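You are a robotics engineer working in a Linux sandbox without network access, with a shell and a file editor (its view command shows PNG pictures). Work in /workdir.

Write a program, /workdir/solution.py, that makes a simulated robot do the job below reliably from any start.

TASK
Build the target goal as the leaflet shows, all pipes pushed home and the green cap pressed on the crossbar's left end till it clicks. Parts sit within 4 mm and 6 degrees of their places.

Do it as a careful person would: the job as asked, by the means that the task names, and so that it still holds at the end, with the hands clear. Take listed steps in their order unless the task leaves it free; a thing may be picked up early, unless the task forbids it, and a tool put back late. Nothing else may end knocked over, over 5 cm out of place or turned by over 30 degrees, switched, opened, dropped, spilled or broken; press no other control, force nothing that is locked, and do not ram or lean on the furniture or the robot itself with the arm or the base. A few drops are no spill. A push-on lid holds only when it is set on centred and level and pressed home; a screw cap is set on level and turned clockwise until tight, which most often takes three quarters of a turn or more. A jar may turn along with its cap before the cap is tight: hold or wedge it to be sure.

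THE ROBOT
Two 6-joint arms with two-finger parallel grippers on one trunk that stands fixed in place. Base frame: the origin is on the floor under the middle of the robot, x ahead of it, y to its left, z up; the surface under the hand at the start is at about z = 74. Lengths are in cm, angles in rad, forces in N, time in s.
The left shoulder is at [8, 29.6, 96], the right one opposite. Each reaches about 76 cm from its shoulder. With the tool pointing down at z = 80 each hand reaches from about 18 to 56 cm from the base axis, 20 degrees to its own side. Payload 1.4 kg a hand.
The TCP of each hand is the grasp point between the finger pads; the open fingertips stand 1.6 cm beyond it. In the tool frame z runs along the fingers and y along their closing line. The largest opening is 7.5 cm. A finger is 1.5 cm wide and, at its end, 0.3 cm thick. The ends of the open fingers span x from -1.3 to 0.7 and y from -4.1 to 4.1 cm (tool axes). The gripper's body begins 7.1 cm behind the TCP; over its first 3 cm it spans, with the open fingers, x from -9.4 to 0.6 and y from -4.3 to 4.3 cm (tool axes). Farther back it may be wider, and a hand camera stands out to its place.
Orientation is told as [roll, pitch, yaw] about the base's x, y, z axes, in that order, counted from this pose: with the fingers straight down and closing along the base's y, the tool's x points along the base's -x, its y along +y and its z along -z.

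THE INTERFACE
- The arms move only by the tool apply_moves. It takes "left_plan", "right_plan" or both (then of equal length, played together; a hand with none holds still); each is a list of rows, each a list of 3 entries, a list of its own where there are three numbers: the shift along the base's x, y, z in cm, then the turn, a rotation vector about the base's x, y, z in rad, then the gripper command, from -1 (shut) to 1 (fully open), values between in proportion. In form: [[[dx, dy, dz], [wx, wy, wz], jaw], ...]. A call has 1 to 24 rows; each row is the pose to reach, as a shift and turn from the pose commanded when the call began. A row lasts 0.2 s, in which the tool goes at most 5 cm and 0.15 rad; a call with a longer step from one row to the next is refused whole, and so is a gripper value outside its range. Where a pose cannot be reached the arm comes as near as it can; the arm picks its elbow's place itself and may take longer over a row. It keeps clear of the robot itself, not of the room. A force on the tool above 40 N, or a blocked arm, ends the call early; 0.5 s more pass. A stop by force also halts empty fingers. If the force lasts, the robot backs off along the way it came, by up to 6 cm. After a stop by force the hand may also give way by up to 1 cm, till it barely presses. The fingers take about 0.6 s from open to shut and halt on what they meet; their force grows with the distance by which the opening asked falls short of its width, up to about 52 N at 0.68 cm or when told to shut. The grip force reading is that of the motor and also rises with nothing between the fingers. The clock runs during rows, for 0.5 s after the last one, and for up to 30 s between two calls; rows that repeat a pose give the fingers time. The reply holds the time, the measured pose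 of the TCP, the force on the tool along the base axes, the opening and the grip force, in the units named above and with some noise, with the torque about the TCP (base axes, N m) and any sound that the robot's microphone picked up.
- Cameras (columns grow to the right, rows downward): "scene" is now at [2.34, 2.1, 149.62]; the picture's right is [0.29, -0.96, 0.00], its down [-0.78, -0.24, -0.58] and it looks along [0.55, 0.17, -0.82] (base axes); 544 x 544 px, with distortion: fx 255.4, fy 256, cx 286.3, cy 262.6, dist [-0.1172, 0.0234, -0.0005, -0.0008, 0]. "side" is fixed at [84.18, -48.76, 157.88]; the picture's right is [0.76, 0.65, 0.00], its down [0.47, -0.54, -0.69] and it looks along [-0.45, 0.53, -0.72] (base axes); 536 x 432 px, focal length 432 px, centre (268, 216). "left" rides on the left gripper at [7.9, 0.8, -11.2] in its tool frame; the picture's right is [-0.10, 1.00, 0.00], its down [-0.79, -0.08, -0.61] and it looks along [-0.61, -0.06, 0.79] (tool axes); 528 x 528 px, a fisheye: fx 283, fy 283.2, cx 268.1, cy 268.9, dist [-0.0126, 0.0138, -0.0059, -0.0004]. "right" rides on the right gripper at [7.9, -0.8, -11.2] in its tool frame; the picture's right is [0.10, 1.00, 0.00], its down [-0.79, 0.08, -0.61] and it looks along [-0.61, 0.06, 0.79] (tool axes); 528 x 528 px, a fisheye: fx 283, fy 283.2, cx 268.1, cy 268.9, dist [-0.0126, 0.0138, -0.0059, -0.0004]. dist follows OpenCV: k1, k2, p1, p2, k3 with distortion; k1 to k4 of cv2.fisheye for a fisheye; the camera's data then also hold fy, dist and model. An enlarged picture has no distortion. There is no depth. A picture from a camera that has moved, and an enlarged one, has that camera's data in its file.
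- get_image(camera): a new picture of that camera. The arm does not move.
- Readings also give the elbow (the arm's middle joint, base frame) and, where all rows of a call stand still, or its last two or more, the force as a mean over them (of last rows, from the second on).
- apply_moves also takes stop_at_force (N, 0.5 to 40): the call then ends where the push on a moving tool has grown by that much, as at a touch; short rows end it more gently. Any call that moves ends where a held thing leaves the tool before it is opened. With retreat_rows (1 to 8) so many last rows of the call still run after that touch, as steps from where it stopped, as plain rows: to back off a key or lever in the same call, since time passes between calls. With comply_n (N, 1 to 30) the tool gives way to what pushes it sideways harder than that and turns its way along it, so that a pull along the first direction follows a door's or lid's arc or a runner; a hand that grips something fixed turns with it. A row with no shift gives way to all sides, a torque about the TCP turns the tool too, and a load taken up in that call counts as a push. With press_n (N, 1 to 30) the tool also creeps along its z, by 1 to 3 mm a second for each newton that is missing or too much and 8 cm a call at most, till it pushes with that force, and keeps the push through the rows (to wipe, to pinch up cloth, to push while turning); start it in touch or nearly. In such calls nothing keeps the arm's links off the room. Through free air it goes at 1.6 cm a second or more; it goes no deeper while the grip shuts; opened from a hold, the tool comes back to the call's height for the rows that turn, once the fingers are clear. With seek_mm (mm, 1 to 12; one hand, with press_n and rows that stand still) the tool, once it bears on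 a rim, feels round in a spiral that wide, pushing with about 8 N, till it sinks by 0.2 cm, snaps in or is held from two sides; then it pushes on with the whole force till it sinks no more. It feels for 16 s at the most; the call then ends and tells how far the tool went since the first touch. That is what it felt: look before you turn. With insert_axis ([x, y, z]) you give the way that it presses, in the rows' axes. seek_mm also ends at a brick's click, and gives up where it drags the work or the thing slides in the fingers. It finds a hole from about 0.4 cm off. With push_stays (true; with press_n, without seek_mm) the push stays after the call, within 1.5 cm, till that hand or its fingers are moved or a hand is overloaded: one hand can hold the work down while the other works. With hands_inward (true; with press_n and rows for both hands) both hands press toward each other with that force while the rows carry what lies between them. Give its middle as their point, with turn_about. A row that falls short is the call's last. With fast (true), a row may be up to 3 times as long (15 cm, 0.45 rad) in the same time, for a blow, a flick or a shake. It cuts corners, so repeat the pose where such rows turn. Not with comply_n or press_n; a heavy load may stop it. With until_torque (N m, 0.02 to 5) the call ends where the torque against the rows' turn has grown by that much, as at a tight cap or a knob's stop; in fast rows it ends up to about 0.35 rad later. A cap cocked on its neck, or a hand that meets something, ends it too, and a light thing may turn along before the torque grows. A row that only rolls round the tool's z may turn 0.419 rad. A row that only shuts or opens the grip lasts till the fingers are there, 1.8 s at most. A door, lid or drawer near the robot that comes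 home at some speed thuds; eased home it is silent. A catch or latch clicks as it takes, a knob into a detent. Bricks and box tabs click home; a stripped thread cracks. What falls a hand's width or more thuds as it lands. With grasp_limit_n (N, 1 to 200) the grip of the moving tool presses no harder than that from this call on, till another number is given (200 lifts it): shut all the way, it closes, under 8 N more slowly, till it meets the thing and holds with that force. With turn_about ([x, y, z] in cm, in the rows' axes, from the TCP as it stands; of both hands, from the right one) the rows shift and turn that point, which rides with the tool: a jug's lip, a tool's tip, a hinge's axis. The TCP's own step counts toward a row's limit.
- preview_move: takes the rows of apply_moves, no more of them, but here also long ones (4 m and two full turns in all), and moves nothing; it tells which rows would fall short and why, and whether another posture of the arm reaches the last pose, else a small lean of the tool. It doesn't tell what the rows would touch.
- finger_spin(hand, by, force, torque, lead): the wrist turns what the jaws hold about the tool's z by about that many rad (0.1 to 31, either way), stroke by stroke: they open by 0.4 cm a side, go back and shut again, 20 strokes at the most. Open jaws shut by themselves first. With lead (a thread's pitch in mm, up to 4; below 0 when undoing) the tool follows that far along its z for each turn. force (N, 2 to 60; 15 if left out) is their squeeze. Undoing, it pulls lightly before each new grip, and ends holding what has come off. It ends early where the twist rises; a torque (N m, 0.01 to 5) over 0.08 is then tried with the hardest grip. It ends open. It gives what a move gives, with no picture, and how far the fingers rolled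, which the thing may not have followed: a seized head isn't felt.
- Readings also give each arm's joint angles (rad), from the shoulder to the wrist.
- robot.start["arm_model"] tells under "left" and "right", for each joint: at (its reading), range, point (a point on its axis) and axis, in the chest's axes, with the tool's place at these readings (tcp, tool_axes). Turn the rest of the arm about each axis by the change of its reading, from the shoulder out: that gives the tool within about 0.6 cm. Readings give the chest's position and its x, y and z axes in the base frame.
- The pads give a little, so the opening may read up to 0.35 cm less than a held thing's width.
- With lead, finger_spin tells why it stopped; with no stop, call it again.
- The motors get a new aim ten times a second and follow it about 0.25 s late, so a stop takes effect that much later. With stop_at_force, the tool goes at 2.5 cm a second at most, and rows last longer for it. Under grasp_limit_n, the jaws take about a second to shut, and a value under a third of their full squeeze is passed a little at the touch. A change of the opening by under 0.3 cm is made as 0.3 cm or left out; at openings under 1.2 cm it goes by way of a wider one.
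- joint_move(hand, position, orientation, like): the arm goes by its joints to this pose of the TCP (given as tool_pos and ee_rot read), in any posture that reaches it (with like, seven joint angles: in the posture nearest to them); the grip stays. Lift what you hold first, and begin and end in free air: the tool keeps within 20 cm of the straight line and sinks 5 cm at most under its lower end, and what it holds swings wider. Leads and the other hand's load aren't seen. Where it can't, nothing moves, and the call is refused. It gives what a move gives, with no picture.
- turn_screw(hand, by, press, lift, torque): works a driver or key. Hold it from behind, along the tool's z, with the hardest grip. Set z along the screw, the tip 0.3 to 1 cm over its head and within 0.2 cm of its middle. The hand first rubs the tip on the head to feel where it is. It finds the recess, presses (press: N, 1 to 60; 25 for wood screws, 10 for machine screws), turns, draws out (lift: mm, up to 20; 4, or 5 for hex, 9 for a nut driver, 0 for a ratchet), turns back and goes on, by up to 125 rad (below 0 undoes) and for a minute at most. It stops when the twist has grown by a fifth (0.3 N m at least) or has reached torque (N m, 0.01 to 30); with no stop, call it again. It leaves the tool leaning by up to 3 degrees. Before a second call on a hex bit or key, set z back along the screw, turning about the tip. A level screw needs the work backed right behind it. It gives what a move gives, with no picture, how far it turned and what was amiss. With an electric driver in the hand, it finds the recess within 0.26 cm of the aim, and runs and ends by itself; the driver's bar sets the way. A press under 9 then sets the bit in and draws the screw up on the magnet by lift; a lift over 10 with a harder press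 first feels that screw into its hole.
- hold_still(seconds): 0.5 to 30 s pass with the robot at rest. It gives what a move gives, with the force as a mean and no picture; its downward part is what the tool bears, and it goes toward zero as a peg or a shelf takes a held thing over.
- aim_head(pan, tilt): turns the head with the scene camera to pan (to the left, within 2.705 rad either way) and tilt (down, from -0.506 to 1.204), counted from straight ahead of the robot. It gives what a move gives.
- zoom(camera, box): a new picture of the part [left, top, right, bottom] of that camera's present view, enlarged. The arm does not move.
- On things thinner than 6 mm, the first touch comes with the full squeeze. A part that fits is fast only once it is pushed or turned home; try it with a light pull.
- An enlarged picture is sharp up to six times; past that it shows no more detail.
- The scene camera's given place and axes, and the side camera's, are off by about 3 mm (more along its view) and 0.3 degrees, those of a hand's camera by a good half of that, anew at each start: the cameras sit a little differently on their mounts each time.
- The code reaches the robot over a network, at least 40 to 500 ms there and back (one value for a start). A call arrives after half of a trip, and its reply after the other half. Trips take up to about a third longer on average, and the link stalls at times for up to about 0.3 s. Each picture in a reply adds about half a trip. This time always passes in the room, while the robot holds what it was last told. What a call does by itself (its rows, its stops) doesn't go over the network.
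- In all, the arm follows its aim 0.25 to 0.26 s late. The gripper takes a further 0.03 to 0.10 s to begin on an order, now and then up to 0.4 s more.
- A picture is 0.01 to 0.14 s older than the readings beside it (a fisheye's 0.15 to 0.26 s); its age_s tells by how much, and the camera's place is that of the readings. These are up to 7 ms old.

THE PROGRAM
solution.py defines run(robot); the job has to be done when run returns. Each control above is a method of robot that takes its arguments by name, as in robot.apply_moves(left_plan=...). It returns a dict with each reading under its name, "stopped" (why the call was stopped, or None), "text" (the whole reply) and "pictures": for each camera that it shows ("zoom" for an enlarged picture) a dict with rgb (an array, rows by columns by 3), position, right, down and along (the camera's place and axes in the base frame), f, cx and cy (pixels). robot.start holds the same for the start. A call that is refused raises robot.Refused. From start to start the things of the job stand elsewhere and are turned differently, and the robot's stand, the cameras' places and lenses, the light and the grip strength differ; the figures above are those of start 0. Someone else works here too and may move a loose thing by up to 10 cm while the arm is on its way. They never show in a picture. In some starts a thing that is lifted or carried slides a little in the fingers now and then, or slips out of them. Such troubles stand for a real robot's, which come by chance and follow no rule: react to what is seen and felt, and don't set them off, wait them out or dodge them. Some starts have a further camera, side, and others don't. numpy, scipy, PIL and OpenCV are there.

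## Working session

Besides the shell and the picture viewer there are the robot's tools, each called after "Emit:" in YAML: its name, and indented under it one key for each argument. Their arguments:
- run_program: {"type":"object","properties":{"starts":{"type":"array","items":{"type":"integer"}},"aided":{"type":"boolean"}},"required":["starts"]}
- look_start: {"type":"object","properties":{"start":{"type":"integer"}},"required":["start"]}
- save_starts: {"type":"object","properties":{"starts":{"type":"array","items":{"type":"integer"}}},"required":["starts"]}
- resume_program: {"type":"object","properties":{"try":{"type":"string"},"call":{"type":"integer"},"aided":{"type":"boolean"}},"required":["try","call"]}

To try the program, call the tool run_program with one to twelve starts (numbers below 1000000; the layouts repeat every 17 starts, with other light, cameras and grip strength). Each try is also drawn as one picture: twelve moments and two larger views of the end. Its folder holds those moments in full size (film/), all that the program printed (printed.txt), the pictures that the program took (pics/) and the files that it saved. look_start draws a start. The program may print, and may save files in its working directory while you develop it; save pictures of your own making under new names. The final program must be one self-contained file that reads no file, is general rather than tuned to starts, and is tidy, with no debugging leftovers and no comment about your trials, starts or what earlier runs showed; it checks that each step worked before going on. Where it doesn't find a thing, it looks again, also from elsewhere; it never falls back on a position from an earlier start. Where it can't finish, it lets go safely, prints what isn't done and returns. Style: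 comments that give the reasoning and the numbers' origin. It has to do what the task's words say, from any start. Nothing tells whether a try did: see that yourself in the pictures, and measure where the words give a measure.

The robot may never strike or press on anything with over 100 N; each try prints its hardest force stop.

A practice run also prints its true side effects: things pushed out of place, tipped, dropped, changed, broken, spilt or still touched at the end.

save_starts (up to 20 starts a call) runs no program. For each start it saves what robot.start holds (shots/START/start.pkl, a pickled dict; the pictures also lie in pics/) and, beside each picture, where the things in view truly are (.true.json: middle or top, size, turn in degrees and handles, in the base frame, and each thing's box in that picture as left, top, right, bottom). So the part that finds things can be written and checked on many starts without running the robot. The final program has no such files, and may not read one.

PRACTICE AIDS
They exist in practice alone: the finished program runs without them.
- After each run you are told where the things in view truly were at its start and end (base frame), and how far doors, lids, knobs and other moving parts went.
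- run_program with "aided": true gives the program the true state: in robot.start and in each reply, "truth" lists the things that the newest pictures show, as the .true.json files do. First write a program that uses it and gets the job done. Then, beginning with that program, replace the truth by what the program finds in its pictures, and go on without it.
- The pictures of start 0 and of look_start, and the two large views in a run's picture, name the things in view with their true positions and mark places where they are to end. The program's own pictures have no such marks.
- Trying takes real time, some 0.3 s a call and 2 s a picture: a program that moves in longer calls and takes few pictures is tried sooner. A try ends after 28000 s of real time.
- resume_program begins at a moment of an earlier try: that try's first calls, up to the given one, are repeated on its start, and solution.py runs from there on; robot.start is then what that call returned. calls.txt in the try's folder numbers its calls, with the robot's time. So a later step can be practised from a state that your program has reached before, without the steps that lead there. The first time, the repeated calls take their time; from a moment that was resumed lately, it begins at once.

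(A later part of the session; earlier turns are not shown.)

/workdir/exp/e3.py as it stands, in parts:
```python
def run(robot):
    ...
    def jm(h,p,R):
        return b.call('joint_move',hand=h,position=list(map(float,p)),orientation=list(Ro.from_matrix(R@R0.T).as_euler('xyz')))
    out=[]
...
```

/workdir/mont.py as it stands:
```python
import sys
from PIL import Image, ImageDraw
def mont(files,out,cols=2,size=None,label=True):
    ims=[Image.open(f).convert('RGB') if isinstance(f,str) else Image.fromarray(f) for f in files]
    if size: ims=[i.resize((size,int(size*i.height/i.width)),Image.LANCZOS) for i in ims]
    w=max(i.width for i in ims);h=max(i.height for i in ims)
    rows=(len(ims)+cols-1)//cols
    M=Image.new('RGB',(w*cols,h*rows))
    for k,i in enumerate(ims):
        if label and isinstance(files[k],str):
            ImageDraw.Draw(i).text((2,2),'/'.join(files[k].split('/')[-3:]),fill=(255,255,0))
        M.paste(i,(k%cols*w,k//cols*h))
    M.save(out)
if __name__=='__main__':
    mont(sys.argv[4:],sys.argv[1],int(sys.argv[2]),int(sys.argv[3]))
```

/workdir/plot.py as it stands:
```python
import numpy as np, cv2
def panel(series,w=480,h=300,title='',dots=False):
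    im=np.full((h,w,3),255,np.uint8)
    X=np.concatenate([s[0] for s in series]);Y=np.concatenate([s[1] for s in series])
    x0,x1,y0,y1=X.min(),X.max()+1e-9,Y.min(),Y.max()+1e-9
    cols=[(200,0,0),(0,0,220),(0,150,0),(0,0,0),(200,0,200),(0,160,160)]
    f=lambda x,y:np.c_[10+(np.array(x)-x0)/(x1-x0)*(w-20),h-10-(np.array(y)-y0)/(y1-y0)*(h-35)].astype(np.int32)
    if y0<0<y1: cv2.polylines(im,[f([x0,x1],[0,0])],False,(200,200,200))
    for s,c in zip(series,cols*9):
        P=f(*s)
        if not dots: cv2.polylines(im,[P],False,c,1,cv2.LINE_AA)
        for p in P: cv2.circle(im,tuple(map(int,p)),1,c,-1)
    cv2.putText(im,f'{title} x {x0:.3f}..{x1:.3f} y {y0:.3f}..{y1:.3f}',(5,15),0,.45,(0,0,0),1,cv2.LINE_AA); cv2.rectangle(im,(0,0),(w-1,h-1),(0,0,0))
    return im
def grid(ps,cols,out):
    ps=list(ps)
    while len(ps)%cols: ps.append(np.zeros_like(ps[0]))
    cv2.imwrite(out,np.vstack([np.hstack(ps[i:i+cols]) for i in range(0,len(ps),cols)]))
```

```bash
cd /workdir; mkdir -p src; cat > src/10_geometry.py <<'E'
import itertools

import cv2
import numpy as np
from scipy.spatial import ConvexHull
from scipy.spatial.transform import Rotation

# ======================================================================================
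# Geometry. Lengths are in cm, angles in rad, poses are 4 x 4 matrices.
# ======================================================================================

X, Y, Z = np.eye(3)
DEG = np.pi / 180
norm = np.linalg.norm


def unit(v):
    return v / (norm(v, axis=-1, keepdims=True) + 1e-12)


def skew(v):
    return np.array([[0, -v[2], v[1]], [v[2], 0, -v[0]], [-v[1], v[0], 0.0]])


def rot(v):
    return cv2.Rodrigues(np.array(v, float))[0]


def rotvec(R):
    v = np.array([R[2, 1] - R[1, 2], R[0, 2] - R[2, 0], R[1, 0] - R[0, 1]]) / 2
    sin, cos = np.sqrt(v @ v), (R[0, 0] + R[1, 1] + R[2, 2] - 1) / 2
    if cos < -0.99:
        return Rotation.from_matrix(R).as_rotvec()
    return v if sin < 1e-9 else v * np.arctan2(sin, cos) / sin


def pose(p=(0, 0, 0), R=None):
    T = np.eye(4)
    T[:3, 3] = p
    if R is not None:
        T[:3, :3] = R
    return T


def shift(v):
    return pose(v)


def turn(v, about=(0, 0, 0)):
    R = rot(v)
    return pose(about - R @ about, R)


def inv(T):
    return pose(-T[:3, :3].T @ T[:3, 3], T[:3, :3].T)


def apply(T, points):
    return np.asarray(points) @ T[:3, :3].T + T[:3, 3]


def adjoint(T):
    """Carries a small motion (shift, turn) from the axes of T to those of its parent."""
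    A = np.zeros((6, 6))
    A[:3, :3] = A[3:, 3:] = T[:3, :3]
    A[:3, 3:] = skew(T[:3, 3]) @ T[:3, :3]
    return A


def swing(a, b):
    """The rotation vector of the shortest turn from direction a to direction b."""
    axis = np.cross(a, b)
    return unit(axis) * np.arctan2(norm(axis), np.dot(a, b))


def between(A, B, share):
    """The pose that lies a share of the straight way from A to B."""
    R = rot(share * rotvec(B[:3, :3] @ A[:3, :3].T)) @ A[:3, :3]
    return pose(A[:3, 3] + share * (B[:3, 3] - A[:3, 3]), R)


def gap(A, B):
    """Distance and angle between two poses."""
    return norm(A[:3, 3] - B[:3, 3]), norm(rotvec(A[:3, :3] @ B[:3, :3].T))


def heading(v):
    return np.arctan2(v[1], v[0])


def spread(length, step, least=2):
    """Evenly spaced shares of a length, about a step apart, that leave out both ends."""
    n = max(least, int(length / step))
    return (np.arange(n)[:, None] + 0.5) / n


class Tube:
    """A round rod or pipe from a to b. `ends` tells which of its rims show as edges."""

    def __init__(self, a, b, radius, colour=None, bore=0.0, ends=(True, True)):
        self.a, self.b = np.array(a, float), np.array(b, float)
        self.radius, self.bore, self.colour, self.ends = radius, bore, colour, ends
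        self.length = norm(self.b - self.a)
        self.axis = (self.b - self.a) / self.length
        self.centre, self.reach = (self.a + self.b) / 2, np.hypot(self.length / 2, radius)

    def _spokes(self, radius, step, least):
        u = unit(np.cross(self.axis, X if abs(self.axis[0]) < 0.7 else Y))
        angle = 2 * np.pi * spread(2 * np.pi * radius, step, least)
        return np.cos(angle) * u + np.sin(angle) * np.cross(self.axis, u)

    def edges(self, eye, step):
        """Yields points, tangents, outward directions and whether each is on the outline."""
        side = eye - self.a - (eye - self.a) @ self.axis * self.axis
        if norm(side) > self.radius * 1.05:
            cos = self.radius / norm(side)
            across = np.cross(self.axis, unit(side)) * np.sqrt(1 - cos ** 2)
            line = self.a + spread(self.length, step) * (self.b - self.a)
            for out in (unit(side) * cos + across, unit(side) * cos - across):
                yield line + out * self.radius, self.axis, out, True
        for shown, centre, face in zip(self.ends, (self.a, self.b), (-self.axis, self.axis)):
            if not shown:
                continue
            out = self._spokes(self.radius, step, 12)
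            rim, tangent = centre + out * self.radius, np.cross(self.axis, out)
            facing = (eye - centre) @ face > 0
            outline = (np.sum((eye - rim) * out, axis=1) > 0) != facing
            seen = outline | facing
            yield rim[seen], tangent[seen], out[seen] + face, outline[seen]
            if self.bore and facing:
                yield centre + out * self.bore, tangent, -out, False

    def hides(self, points, eye, grow):
        """Which points it hides from the eye when it is `grow` bigger all round."""
        start, ray = points - self.a, eye - points
        s, r = start @ self.axis, ray @ self.axis + 1e-9
        t0, t1 = (-grow - s) / r, (self.length + grow - s) / r
        start, ray = start - s[:, None] * self.axis, ray - r[:, None] * self.axis
        rr = np.sum(ray * ray, axis=1) + 1e-9
        nearest = -np.sum(start * ray, axis=1) / rr
        miss = np.sum(start * start, axis=1) - nearest ** 2 * rr
        half = np.sqrt(np.maximum((self.radius + grow) ** 2 - miss, 0) / rr)
        first = np.maximum(np.maximum(np.minimum(t0, t1), nearest - half), 0)
        last = np.minimum(np.minimum(np.maximum(t0, t1), nearest + half), 1)
        hidden = first < last
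        if self.bore > max(grow, 0):
            half = np.sqrt(np.maximum((self.bore - grow) ** 2 - miss, 0) / rr)
            hidden &= (first < nearest - half) | (last > nearest + half)
        return hidden

    def distance(self, points):
        """Signed distance from its outer surface."""
        along = (points - self.centre) @ self.axis
        radial = norm(points - self.centre - along[:, None] * self.axis, axis=1) - self.radius
        axial = np.abs(along) - self.length / 2
        return (np.hypot(np.maximum(radial, 0), np.maximum(axial, 0))
                + np.minimum(np.maximum(radial, axial), 0))

    def surface(self, step):
        line = np.linspace(self.a, self.b, int(self.length / step) + 2)
        rings = line[:, None] + self.radius * self._spokes(self.radius, step, 6)
        return np.vstack([rings.reshape(-1, 3), self.a, self.b])


class Hull:
    """A convex solid with the given corners."""

    def __init__(self, corners, colour=None):
        self.corners, self.colour = np.array(corners, float), colour
        hull = ConvexHull(self.corners)
        planes = np.unique(hull.equations.round(6), axis=0)
        self.normals, self.offsets = planes[:, :3], planes[:, 3]
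        self.creases = []
        for i, neighbours in enumerate(hull.neighbors):
            for j in neighbours:
                m, n = hull.equations[i, :3], hull.equations[j, :3]
                if i < j and m @ n < 0.999:
                    a, b = self.corners[np.intersect1d(hull.simplices[i], hull.simplices[j])]
                    self.creases.append((a, b, m, n))
        self.triangles = self.corners[hull.simplices]
        self.centre = self.corners.mean(axis=0)
        self.reach = norm(self.corners - self.centre, axis=1).max()

    def edges(self, eye, step):
        for a, b, m, n in self.creases:
            facing = (eye - a) @ m > 0, (eye - a) @ n > 0
            if any(facing):
                yield a + spread(norm(b - a), step) * (b - a), unit(b - a), m + n, not all(facing)

    def hides(self, points, eye, grow):
        height = points @ self.normals.T + self.offsets - grow
        rate = (eye - points) @ self.normals.T + 1e-9
        t = -height / rate
        return (np.maximum(np.where(rate < 0, t, 0).max(axis=1), 0)
                < np.minimum(np.where(rate > 0, t, 1).min(axis=1), 1))

    def distance(self, points):
        return (points @ self.normals.T + self.offsets).max(axis=1)

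    def surface(self, step):
        lines = [a + spread(norm(b - a), step, 0) * (b - a) for a, b, _, _ in self.creases]
        return np.vstack([self.corners, self.triangles.mean(axis=1)] + lines)


def box(xs, ys, zs, colour=None):
    return Hull(list(itertools.product(xs, ys, zs)), colour)


E
cat > src/20_parts.py <<'E'
# ======================================================================================
# The kit. Sizes are measured from enlarged pictures. Each part has its origin in the
# middle of its underside as it is fitted, with z up, y to the left and x to the back.
# ======================================================================================

TABLE = 74.0                 # height of the table top, from the robot's description
TRAY = 74.6                  # floor of the two trays
CRADLE = 76.88               # axis of a pipe on its cradles
PIPE, PIPE_BORE = 1.065, 0.8  # radii of half-inch pipe
FITTING, FITTING_BORE = 1.465, 1.17
HALF_WIDTH, HALF_DEPTH = 12.5, 6.0   # from the frame's middle to its four sockets
SOCKET_TOP, SOCKET_FLOOR = 5.87, 2.93
SLOT_X, SLOT_PITCH, SLOT_TOP, SLOT_FLOOR = 0.0, 6.5, 1.9, 0.4
SHORT, LONG, BAR = 13.0, 17.0, 33.6
CAP_HEIGHT, CAP_DEPTH = 2.2, 1.8
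NET_HEIGHT, PAD_HEIGHT = 8.0, 11.0
TEE_AXIS, TEE_HALF, TEE_DEPTH = 3.9, 2.2, 2.4
DISC = 2.7                   # radius of a target
TARGET_HEIGHT = {"yellow": 7.7, "blue": 11.7, "orange": 7.7}   # leaflet, left to right


def frame_shape():
    w, d, h, stub = HALF_WIDTH, HALF_DEPTH, FITTING, 3.4
    solids = [box((-d, d), (-w, w), (0, SLOT_FLOOR), "green"),
              Tube((d, stub - w, h), (d, w - stub, h), PIPE, "white", ends=(False, False))]
    for side in (1, -1):
        y = side * w
        solids += [Tube((stub - d, y, h), (d - stub, y, h), PIPE, "white", ends=(False, False)),
                   Tube((d, y, h), (d, y - side * stub, h), FITTING, "white", ends=(False, True))]
        for x in (d, -d):
            end = x - np.sign(x) * stub
            solids += [Tube((x, y, 0), (x, y, SOCKET_TOP), FITTING, "white", FITTING_BORE),
                       Tube((x, y, 0.1), (x, y, SOCKET_FLOOR), FITTING - 0.1),
                       Tube((x, y, h), (end, y, h), FITTING, "white", ends=(False, True))]
    for y in (SLOT_PITCH, 0, -SLOT_PITCH):
        solids.append(box((SLOT_X - 0.85, SLOT_X + 0.85), (y - 1.15, y + 1.15),
                          (SLOT_FLOOR, SLOT_TOP), "black"))
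    return solids


def pipe_shape(length):
    return [Tube((0, 0, 0), (0, 0, length), PIPE, "white", PIPE_BORE)]


def bar_shape():
    """The crossbar runs along its z from the free end to the collar."""
    return [Tube((0, 0, 0), (0, 0, BAR - 2.0), PIPE, "white", PIPE_BORE, (True, False)),
            Tube((0, 0, BAR - 2.0), (0, 0, BAR), FITTING, "white")]


def cap_shape(colour):
    """The low dome on top has no edge of its own, so the model ends at the shoulder."""
    return [Tube((0, 0, 0), (0, 0, 1.95), FITTING, colour)]


def pad_shape():
    return [Tube((0, 0, 0), (0, 0, PAD_HEIGHT), 2.0, "red", 1.27)]


def tee_shape():
    return [Tube((0, 0, 0), (0, 0, TEE_AXIS - 1.1), FITTING, "white", FITTING_BORE, (True, False)),
            Tube((0, -TEE_HALF, TEE_AXIS), (0, TEE_HALF, TEE_AXIS), 1.5, "white", 1.25)]


def net_shape():
    rail = (1.45 - HALF_WIDTH, HALF_WIDTH - 1.45)
    return [Tube((0, y, 0), (0, y, NET_HEIGHT), 1.5, "black", 1.27)
            for y in (HALF_WIDTH, -HALF_WIDTH)] + [
        box((-0.3, 0.3), rail, zs, "black") for zs in ((0, 0.8), (NET_HEIGHT - 0.8, NET_HEIGHT))]


def target_shape(colour):
    middle = TARGET_HEIGHT[colour] - DISC
    return [Tube((-0.4, 0, middle), (0.4, 0, middle), DISC, colour),
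            box((-0.4, 0.4), (-0.7, 0.7), (0, middle - DISC + 0.3), colour)]


def gripper_shape(opening):
    """The gripper in its tool frame: two slanted fingers, the slide and the motor."""
    solids = [box((-9.4, 0.6), (-4.3, 4.3), (-9.6, -7.1)),
              Tube((-4.4, 0, -9.6), (-4.4, 0, -19.5), 3.0)]
    for side in (1, -1):
        outline = [(0.7, 0, 1.6), (0.7, 0.3, 1.6), (-0.6, 0, 1.6), (-0.6, 0.3, 1.6),
                   (-0.6, 0, -7.1), (-0.6, 3.0, -7.1), (-8.0, 0, -7.1), (-8.0, 3.0, -7.1)]
        solids.append(Hull([(x, side * (opening / 2 + y), z) for x, y, z in outline]))
    return solids


E
cat > src/30_belief.py <<'E'
# ======================================================================================
# What is known about the room: one Kalman filter over the poses of the parts, the hands
# and the cameras. Keeping them together matters, since the offset between a held part
# and its seat is known far better than where either of them is.
# ======================================================================================


def sigmas(shift_by, turn_by):
    return np.r_[np.broadcast_to(shift_by, 3), np.broadcast_to(turn_by, 3)]


class Belief:
    def __init__(self):
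        self.P = np.zeros((0, 0))
        self.unknowns = []

    def add(self, unknown, sigma):
        n = len(self.P)
        self.P = np.pad(self.P, (0, len(sigma)))
        self.P[n:, n:] = np.diag(np.square(sigma))
        self.unknowns.append(unknown)
        return slice(n, len(self.P))

    def save(self):
        return self.P.copy(), [u.value.copy() for u in self.unknowns]

    def restore(self, saved, step=None):
        """Goes back to a saved state, moved by `step` if one is given."""
        self.P = saved[0].copy()
        for unknown, value in zip(self.unknowns, saved[1]):
            unknown.value = value.copy() if step is None else unknown.moved(value, step[unknown.slot])


class Node:
    """An uncertain pose (`value`) relative to a parent, or to the base if it has none."""

    def __init__(self, belief, value, sigma, parent=None):
        self.belief, self.value, self.parent = belief, value, parent
        self.slot = belief.add(self, sigma)

    @staticmethod
    def moved(value, step):
        return value @ pose(step[:3], rot(step[3:]))

    @property
    def pose(self):
        return self.value if self.parent is None else self.parent.pose @ self.value

    def motion(self):
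        """How it moves, in base axes, with each of the filter's unknowns."""
        G = np.zeros((6, len(self.belief.P))) if self.parent is None else self.parent.motion()
        G[:, self.slot] += adjoint(self.pose)
        return G

    def loosen(self, shift_by, turn_by, frame=None):
        """Admits that it may have moved, along and about the axes of `frame`."""
        A = np.eye(6) if frame is None else adjoint(inv(self.pose) @ frame)
        self.belief.P[self.slot, self.slot] += A @ np.diag(sigmas(shift_by, turn_by) ** 2) @ A.T

    def fade(self, keep, sigma):
        """Lets an offset decay toward nought, with `sigma` as its lasting scatter."""
        P = self.belief.P
        self.value = between(np.eye(4), self.value, keep)
        P[self.slot] *= keep
        P[:, self.slot] *= keep
        P[self.slot, self.slot] += np.diag(sigma ** 2) * (1 - keep ** 2)

    def place(self, value, parent=None):
        """Forgets all about it and sets it anew."""
        self.value, self.parent = value, parent
        self.belief.P[self.slot] = 0
        self.belief.P[:, self.slot] = 0

    def attach(self, parent):
        """From now on it rides with another parent; it stays where it is."""
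        T, G, P = self.pose, self.motion(), self.belief.P
        if parent is not None:
            G -= parent.motion()
        F = adjoint(inv(T)) @ G
        self.parent, self.value = parent, T if parent is None else inv(parent.pose) @ T
        rows = F @ P
        P[self.slot], P[:, self.slot] = rows, rows.T
        P[self.slot, self.slot] = rows @ F.T

    def doubt(self, frame, other=None):
        """Standard deviations of its pose against another node, in the axes of `frame`."""
        G = adjoint(inv(frame)) @ (self.motion() - (0 if other is None else other.motion()))
        return np.sqrt(np.maximum(np.diag(G @ self.belief.P @ G.T), 0))


class Part(Node):
    def __init__(self, belief, name, solids):
        super().__init__(belief, np.eye(4), np.zeros(6))
        self.name, self.solids = name, solids
        self.colour = solids[0].colour
        self.skin = np.vstack([s.surface(1.5) for s in solids])
        self.middle = (self.skin.min(axis=0) + self.skin.max(axis=0)) / 2
        self.known = False      # its place is known
        self.fitted = False     # it is part of the goal

    @property
    def centre(self):
        return apply(self.pose, self.middle)


E
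cat > src/40_vision.py <<'E'
# ======================================================================================
# Pictures, and fitting the parts' edges to them.
# ======================================================================================

# Hue (middle and half width, degrees) and least saturation of the kit's colours.
HUES = {"red": (0, 13, 0.5), "orange": (20, 10, 0.66), "yellow": (49, 10, 0.68),
        "green": (138, 38, 0.25), "blue": (222, 25, 0.42)}
BINS = 8                     # edge directions told apart in the coarse search


def ramp(value, low, high):
    return np.clip((value - low) / (high - low), 0, 1)


def sample(image, uv):
    """Bilinear values of an image at a 2-d array of places."""
    return cv2.remap(image, uv.astype(np.float32), None, cv2.INTER_LINEAR,
                     borderMode=cv2.BORDER_REPLICATE)


def camera_pose(picture):
    axes = np.array([picture["right"], picture["down"], picture["along"]]).T
    return pose(picture["position"], Rotation.from_matrix(axes).as_matrix())


class Lens:
    """The projection of one picture."""

    def __init__(self, picture):
        self.f = np.array([picture["f"], picture.get("fy") or picture["f"]])
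        self.c = np.array([picture["cx"], picture["cy"]]) - 0.5   # to pixel indices
        self.dist, self.fisheye = picture.get("dist"), picture.get("model") == "fisheye"
        self.size = np.array(picture["rgb"].shape[1::-1])

    def project(self, points):
        """Pixels of points given in the camera's axes; far outside for those behind it."""
        xy, z = points[..., :2], points[..., 2:]
        if self.fisheye:
            r = norm(xy, axis=-1, keepdims=True) + 1e-9
            angle = np.arctan2(r, z)
            bent = angle * np.polyval([*self.dist[::-1], 1], np.minimum(angle, 1.4) ** 2)
            return xy / r * bent * self.f + self.c
        xy = np.where(z > 0.1, xy / np.maximum(z, 0.1), 50.0)
        if self.dist is not None:
            k1, k2, p1, p2, k3 = self.dist
            x, y = xy[..., :1], xy[..., 1:]
            rr = np.minimum(x * x + y * y, 3.0)
            xy = (xy * (1 + rr * (k1 + rr * (k2 + rr * k3)) + 2 * (p1 * y + p2 * x))
                  + rr * np.array([p2, p1]))
        return xy * self.f + self.c

    def shows(self, uv, margin=3):
        inside = np.all((uv > margin) & (uv < self.size - 1 - margin), axis=-1)
        if self.fisheye:     # the lens leaves the picture's corners black
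            inside &= norm(uv - self.c, axis=-1) < 0.56 * self.size[0] - margin
        return inside


class View(Lens):
    """A picture, the node of the camera that took it, and maps of its edges and colours."""

    def __init__(self, picture, camera, balance=(1, 1, 1)):
        super().__init__(picture)
        self.camera = camera
        self.rgb = np.asarray(picture["rgb"], np.float32) * np.float32(balance)
        self.smooth = cv2.GaussianBlur(self.rgb, (0, 0), 0.9)
        self.gx = cv2.Scharr(self.smooth, cv2.CV_32F, 1, 0, scale=1 / 32)
        self.gy = cv2.Scharr(self.smooth, cv2.CV_32F, 0, 1, scale=1 / 32)
        # Most of a picture is plain, so a low quantile of the slope measures the grain.
        self.grain = max(0.25, float(np.quantile(np.hypot(self.gx, self.gy)[::3, ::3], 0.35)))
        self._colours, self._distances = {}, None

    def pixels(self, points):
        return self.project(apply(inv(self.camera.pose), points))

    def colour(self, name):
        """How well each pixel suits a colour of the kit, from 0 to 1."""
        if name not in self._colours:
            hue, sat, val = cv2.split(cv2.cvtColor(self.smooth / 255, cv2.COLOR_RGB2HSV))
            if name == "white":
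                like = ramp(-sat, -0.36, -0.22) * ramp(val, 0.22, 0.42)
            elif name == "black":
                like = ramp(-val, -0.46, -0.32) * ramp(-sat * val, -0.19, -0.11)
            else:
                middle, width, least = HUES[name]
                off = np.abs((hue - middle + 180) % 360 - 180)
                like = (ramp(-off, -width - 3, -width + 2) * ramp(sat, least - 0.08, least + 0.04)
                        * ramp(sat * val, 0.04, 0.1))
            self._colours[name] = like.astype(np.float32)
        return self._colours[name]

    def distances(self):
        """For each edge direction, the distance of each pixel from such an edge."""
        if self._distances is None:
            strongest = np.argmax(self.gx ** 2 + self.gy ** 2, axis=2)[..., None]
            gx, gy = (np.take_along_axis(g, strongest, 2)[..., 0] for g in (self.gx, self.gy))
            low = 1.2 + 1.5 * self.grain
            edge = cv2.Canny(np.int16(gx * 50), np.int16(gy * 50), low * 50, low * 100, L2gradient=True) > 0
            angle = np.arctan2(gy, gx) * BINS / np.pi
            self._distances = np.array([
                cv2.distanceTransform(
                    np.uint8(~(edge & (np.abs((angle - k + BINS / 2) % BINS - BINS / 2) < 1))),
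                    cv2.DIST_L2, 3) for k in range(BINS)])
        return self._distances


def hidden(points, eye, blockers):
    """Which points are hidden by any of the blockers, each (pose, solids, growth)."""
    result = np.zeros(len(points), bool)
    rays = unit(points - eye)
    for T, solids, grow in blockers:
        back = inv(T)
        local, local_eye, local_rays = apply(back, points), apply(back, eye), rays @ T[:3, :3]
        for solid in solids:
            to = solid.centre - local_eye
            near = (to @ to - (local_rays @ to) ** 2 < (solid.reach + abs(grow) * 2) ** 2) & ~result
            if near.any():
                result[near] = solid.hides(local[near], local_eye, grow)
    return result


class Edges:
    """Points along the edges of a part that a view should show, some pixels apart."""

    def __init__(self, view, part, blockers=(), T=None, spacing=5.0):
        T = part.pose if T is None else T
        eye = view.camera.pose[:3, 3]
        local_eye = apply(inv(T), eye)
        self.view, self.part = view, part
        columns = [[], [], [], [], []]
        for solid in part.solids:
            if solid.colour:
                step = spacing * max(norm(solid.centre - local_eye) - solid.reach / 2, 5) / view.f[0]
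                for points, tangent, out, outline in solid.edges(local_eye, step):
                    n = len(points)
                    values = (points, np.broadcast_to(tangent, (n, 3)), np.broadcast_to(out, (n, 3)),
                              np.broadcast_to(outline, n), np.full(n, solid.colour))
                    for column, value in zip(columns, values):
                        column.append(value)
        columns = [np.concatenate(column) for column in columns]
        points = apply(T, columns[0])
        keep = view.shows(view.pixels(points))
        keep[keep] = ~hidden(points[keep], eye, [(T, part.solids, -0.02), *blockers])
        self.points, self.tangents, self.outward, self.outline, self.colours = (c[keep] for c in columns)
        self.project(T)

    def __len__(self):
        return len(self.points)

    def project(self, T):
        """Sets the points' pixels, normals, and pixel motion per motion of the part."""
        to_camera = inv(self.view.camera.pose) @ T
        points = apply(to_camera, self.points)
        self.uv = self.view.project(points)
        slope = np.stack([self.view.project(points + 1e-3 * axis) - self.uv
                          for axis in to_camera[:3, :3].T], axis=2) * 1e3
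        along = unit(np.einsum("nij,nj->ni", slope, self.tangents))
        normal = along[:, ::-1] * [1, -1]
        outward = np.einsum("nij,nj,ni->n", slope, self.outward, normal)
        self.normal = normal * np.where(outward < 0, -1, 1)[:, None]
        self.flow = np.concatenate([slope, np.cross(self.points[:, None], slope)], axis=2)

    def motion(self):
        """How the part moves against the camera, in its own axes, with each unknown."""
        return adjoint(inv(self.part.pose)) @ (self.part.motion() - self.view.camera.motion())

    def colour_at(self, depth):
        """How well the picture suits the part's colour that many pixels inside each edge."""
        like = np.zeros(len(self))
        for name in set(self.colours):
            pick = self.colours == name
            like[pick] = sample(self.view.colour(name), (self.uv - depth * self.normal)[None, pick])[0]
        return like

    def match(self, reach):
        """Offset along its normal of each point's likeliest edge, and a weight from 0 to 1."""
        view, rows = self.view, np.arange(len(self))
        offsets = np.arange(-np.ceil(reach) - 1, np.ceil(reach) + 2)
        tangent = self.normal[:, ::-1] * [1, -1]
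        line = self.uv[:, None] + offsets[None, :, None] * self.normal[:, None]
        gx, gy = (sum(sample(g, line + k * tangent[:, None]) for k in (-1.2, 0, 1.2)) / 3
                  for g in (view.gx, view.gy))
        nx, ny = self.normal[:, 0, None, None], self.normal[:, 1, None, None]
        rise = gx * nx + gy * ny
        across, along = norm(rise, axis=2), norm(gx * ny - gy * nx, axis=2)
        before, here, after = across[:, :-2], across[:, 1:-1], across[:, 2:]
        floor = 0.6 + 2.0 * view.grain
        good = (here >= before) & (here > after) & (here > floor) & (along[:, 1:-1] < 0.45 * here)
        # A black part's outline can only get lighter outward.
        good &= ~((self.outline & (self.colours == "black"))[:, None] & (rise[:, 1:-1].sum(axis=2) < -12))
        strength = good * here / (here + 3 * floor)
        best = np.argmax(strength * np.sqrt(here) * np.exp(-(offsets[1:-1] / reach) ** 2), axis=1)
        a, b, c = before[rows, best], here[rows, best], after[rows, best]
        peak = np.clip((a - c) / np.minimum(2 * (a - 2 * b + c), -1e-6), -0.5, 0.5)
        return offsets[1:-1][best] + peak, strength[rows, best]

    def misfit(self, uv, reach, pick=slice(None)):
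        """Mean cost of the picked points for each row of trial pixels: 0 if edges and colours suit."""
        view, normal = self.view, self.normal[pick]
        width, height = view.size

        def index(places):
            places = np.clip(places + 0.5, 0, [width - 1, height - 1]).astype(np.int32)
            return places[..., 1] * width + places[..., 0]

        bins = np.round(np.arctan2(normal[:, 1], normal[:, 0]) * BINS / np.pi).astype(np.int32) % BINS
        cost = np.minimum(view.distances().ravel()[index(uv) + bins * width * height] / reach, 1)
        for name in set(self.colours[pick]):
            rim = (self.colours[pick] == name) & self.outline[pick]
            like = view.colour(name).ravel()
            cost[:, rim] += 0.6 * (1 - like[index(uv[:, rim] - 3 * normal[rim])])
            if name != "white":
                cost[:, rim] += 0.3 * like[index(uv[:, rim] + 3 * normal[rim])]
        return cost.mean(axis=1)


def coarse_step(belief, edge_sets, rng):
    """Searches the poses that the belief allows for the one whose edges suit the picture
    best, by narrowing a cloud of random trials, and returns the step to it."""
    total = sum(len(e) for e in edge_sets)
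    picks = [rng.permutation(len(e))[:max(8, 200 * len(e) // total)] for e in edge_sets]
    flow = np.concatenate([(e.flow[k] @ e.motion()).reshape(-1, len(belief.P))
                           for e, k in zip(edge_sets, picks)])
    variance, axes = np.linalg.eigh(belief.P)
    root = axes * np.sqrt(np.maximum(variance, 0))
    variance, axes = np.linalg.eigh((flow @ root).T @ (flow @ root) / (len(flow) / 2))
    sway = np.sqrt(variance[variance > 1.0])         # pixels per standard deviation
    if len(sway) == 0 or sway.max() < 2:
        return np.zeros(len(belief.P))
    basis = root @ axes[:, variance > 1.0]
    moves = np.float32(flow @ basis)
    reach = np.clip(sway.max() / 3, 3, 14)
    trials = rng.normal(size=(int(np.clip(200 * sway.max(), 600, 5000)), len(sway))) * 1.4
    trials[0] = 0
    while True:
        shifts = (np.float32(trials) @ moves.T).reshape(len(trials), -1, 2)
        cost, first = 0.004 * np.sum(trials ** 2, axis=1), 0
        for e, k in zip(edge_sets, picks):
            uv = np.float32(e.uv[k]) + shifts[:, first:first + len(k)]
            cost += e.misfit(uv, reach, k) * len(k) / shifts.shape[1]
            first += len(k)
        best = trials[np.argsort(cost)[:30]]
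        if reach < 2.2:
            return basis @ best[0]
        reach *= 0.75
        scatter = rng.normal(size=(600, len(sway))) * np.minimum(0.6 * reach / sway, 0.7)
        trials = np.vstack([best, np.repeat(best, 20, axis=0) + scatter])


def refine(belief, edge_sets, prior, step, reaches):
    """Iterated Kalman update from the edges found near the predicted ones."""
    P = prior[0]
    for reach in reaches:
        belief.restore(prior, step)
        blocks = []
        for e in edge_sets:
            e.project(e.part.pose)
            offset, weight = e.match(reach)
            # Blur and glare make a part look evenly fatter or thinner: a seventh unknown.
            J = np.c_[np.einsum("nij,ni->nj", e.flow, e.normal), e.outline]
            blocks.append((J, offset, weight, e.motion()))
        G = np.vstack([block[3] for block in blocks])
        GP = G @ P
        S, start = GP @ G.T, G @ step
        change = np.zeros((len(blocks), 7))
        for width in (2 * reach, reach, max(0.6 * reach, 1.5)):
            info, pull, fat = np.zeros_like(S), np.zeros(len(S)), []
            for i, ((J, offset, weight, _), e) in enumerate(zip(blocks, edge_sets)):
                k = slice(6 * i, 6 * i + 6)
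                w = weight * np.maximum(1 - ((offset - J @ change[i]) / width) ** 2, 0) ** 2
                H, g = J.T @ (J * w[:, None]), J.T @ (w * offset)
                H[6, 6] += 1 / 0.4 ** 2
                fat.append((g[6] / H[6, 6], H[6, :6] / H[6, 6]))
                H, g = H[:6, :6] - np.outer(H[:6, 6], fat[-1][1]), g[:6] - H[:6, 6] * fat[-1][0]
                # However many points fit, the model is good to 0.1 mm and 0.1 degree only.
                A = adjoint(shift(e.points.mean(axis=0)))
                damp = np.linalg.inv(np.eye(6) + H @ A @ np.diag(sigmas(0.01, 0.1 * DEG) ** 2) @ A.T)
                info[k, k], pull[k] = damp @ H, damp @ (g + H @ start[k])
            gain = np.linalg.inv(np.eye(len(S)) + info @ S)
            change[:, :6] = (S @ gain @ pull - start).reshape(-1, 6)
            change[:, 6] = [a - b @ c[:6] for (a, b), c in zip(fat, change)]
        step = GP.T @ gain @ pull
    belief.restore(prior, step)
    shrink = GP.T @ gain @ info @ GP
    belief.P = P - (shrink + shrink.T) / 2
    return step


def agreement(edges):
    """The share of a part's edge points that lie on an edge of the right colour."""
    edges.project(edges.part.pose)
    offset, weight = edges.match(2.5)
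    coloured = np.maximum(edges.colour_at(2.0), edges.colour_at(4.0)) > 0.3
    near = np.abs(offset) < 1.2 + edges.view.f[0] / 1500
    counts = np.where(edges.outline, 1.0, 0.4)       # creases are often too faint to see
    return float(np.average((weight > 0) & near & (coloured | ~edges.outline), weights=counts))


def fit(belief, view, parts, blockers, rng, least=0.45):
    """Updates the belief from the edges of these parts in a view, unless they fit badly.
    Returns the share of edge points that fit, or None if too little of them is in sight."""
    def trace():
        sets = [Edges(view, part, blockers(view, part)) for part in parts]
        sets = [e for e in sets if len(e) >= 8]
        return sets if sum(len(e) for e in sets) >= 14 else []

    prior, sets = belief.save(), trace()
    if not sets:
        return None
    step = coarse_step(belief, sets, rng)
    for reaches in ((5, 3.5), (2.5, 2)):
        belief.restore(prior, step)
        sets = trace()
        if not sets:
            belief.restore(prior)
            return None
        step = refine(belief, sets, prior, step, reaches)
    share = float(np.average([agreement(e) for e in sets], weights=[len(e) for e in sets]))
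    if share < least:
        belief.restore(prior)
    return share


E
cat > dev.py <<'E'
import os
os.environ.setdefault('OPENBLAS_NUM_THREADS','1')
import glob,json,pickle,sys,time
from PIL import Image
for _f in sorted(glob.glob('/workdir/src/*.py')): exec(compile(open(_f).read(),_f,'exec'))
from mont import mont
from plot import panel,grid
np.set_printoptions(precision=3,suppress=True,linewidth=200)
def loadpic(f):
    f=f.replace('.png','').replace('.json','')
    d=json.load(open(f+'.json')); d['rgb']=np.array(Image.open(f+'.png').convert('RGB')); return d
def overlay(view,sets,k=2,extra=()):
    im=cv2.resize(np.clip(view.rgb,0,255).astype(np.uint8),None,fx=k,fy=k,interpolation=cv2.INTER_CUBIC)
    for e in sets:
        if not len(e): continue
        off,w=e.match(2.5)
        for p,o,ww in zip(e.uv,off,w):
            cv2.circle(im,tuple(np.round(((p+.5)*k-.5)*8).astype(int).tolist()),8,(0,255,0) if ww>0 and abs(o)<1.2 else (255,0,255),-1,cv2.LINE_AA,3)
    for T,solids in extra:
        eye=apply(inv(T),view.camera.pose[:3,3])
        for s in solids:
            for pts,*_ in s.edges(eye,.15):
                for p in view.pixels(apply(T,pts)):
                    if np.abs(p).max()<2000: cv2.circle(im,tuple(np.round((p+.5)*k-.5).astype(int).tolist()),0,(0,255,255),-1)
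    return im
E
cat > tmp/dim.py <<'E'
import sys; sys.path.insert(0,'/workdir')
from dev import *
import dev
from scipy.optimize import least_squares
rng=np.random.default_rng(0)
d='runs/004_start0/pics/'
B=Belief(); F=Part(B,'frame',frame_shape()); F.place(pose((54.4,10.5,74),rot(Z*5*DEG))); F.loosen((.03,.03,.001),(1e-4,1e-4,.3*DEG))
V=[];ims=[]
for names,sg in [(['005_zoom','002_zoom','003_zoom','004_zoom'],sigmas(.3,.3*DEG)),(['019_zoom','016_zoom','017_zoom','018_zoom'],sigmas(.3,.3*DEG)),(['031_left'],sigmas(1,3*DEG)),(['033_left','034_zoom','035_zoom','036_zoom'],sigmas(1,3*DEG)),(['039_left','040_zoom','041_zoom','042_zoom'],sigmas(1,3*DEG))]:
    cam=None
    for n in names:
        p=loadpic(d+n)
        if cam is None: cam=Node(B,camera_pose(p),sg); T0=cam.value.copy()
        v=View(p,cam); t=time.time(); s=fit(B,v,[F],lambda v,p:[],rng,0); D=inv(T0)@cam.value
        print(n,s,round(time.time()-t,2),v.grain,D[:3,3],rotvec(D[:3,:3])/DEG); V.append(v); ims.append(overlay(v,[Edges(v,F)]))
mont([ims[i] for i in (1,6,9,10,11,14)],'tmp/a.png',3,640)
E
python3 tmp/dim.py
```

```text
005_zoom 0.5477669328601005 0.15 0.36122927069664 [-0.105  0.085 -0.412] [ 0.143  0.346 -0.175]
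002_zoom 0.6924225457260174 0.04 0.4368894100189209 [-0.153  0.133 -0.422] [ 0.167  0.374 -0.234]
003_zoom 0.7150019282684149 0.04 0.4058918356895447 [-0.118  0.12  -0.444] [ 0.16   0.354 -0.205]
004_zoom 0.7850877192982455 0.04 0.5104864239692688 [-0.12   0.117 -0.464] [ 0.157  0.354 -0.212]
019_zoom 0.6141931850183047 0.15 0.39351123571395874 [ 0.029 -0.177 -0.106] [-0.003 -0.085 -0.225]
016_zoom 0.6852216748768474 0.03 0.5822620391845703 [-0.004 -0.114 -0.046] [ 0.018 -0.064 -0.258]
017_zoom 0.6722122302158273 0.03 0.3651813268661499 [-0.034 -0.035 -0.059] [ 0.059 -0.051 -0.264]
018_zoom 0.835899513776337 0.03 0.756568193435669 [-0.049  0.001 -0.044] [ 0.077 -0.042 -0.264]
031_left 0.38968957871396886 0.16 0.9620770812034607 [ 0.132  0.127 -0.319] [-0.93  -0.5    2.852]
033_left 0.49273084479371315 0.15 0.917339563369751 [ 0.214 -0.04  -0.168] [-1.36  -0.518  2.786]
034_zoom 0.3520169851380043 0.03 0.7251746654510498 [ 0.18  -0.14  -0.155] [-1.528 -0.458  2.615]
035_zoom 0.26268412438625205 0.04 0.6313225030899048 [ 0.188 -0.087 -0.138] [-1.378 -0.483  2.614]
036_zoom 0.18080210387902693 0.04 0.593580424785614 [ 0.198 -0.072 -0.131] [-1.334 -0.511  2.6  ]
039_left 0.390578158458244 0.16 0.8511990904808044 [ 0.664  1.229 -0.024] [ 0.323 -2.543  1.604]
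040_zoom 0.2955239064089521 0.03 0.811998724937439 [ 0.881  1.2   -0.002] [ 0.245 -2.978  1.632]
041_zoom 0.16078697421981003 0.03 0.6996619701385498 [0.856 1.205 0.014] [ 0.257 -2.915  1.628]
042_zoom 0.20929526123936815 0.04 0.686262845993042 [0.819 1.226 0.026] [ 0.31  -2.861  1.637]
```

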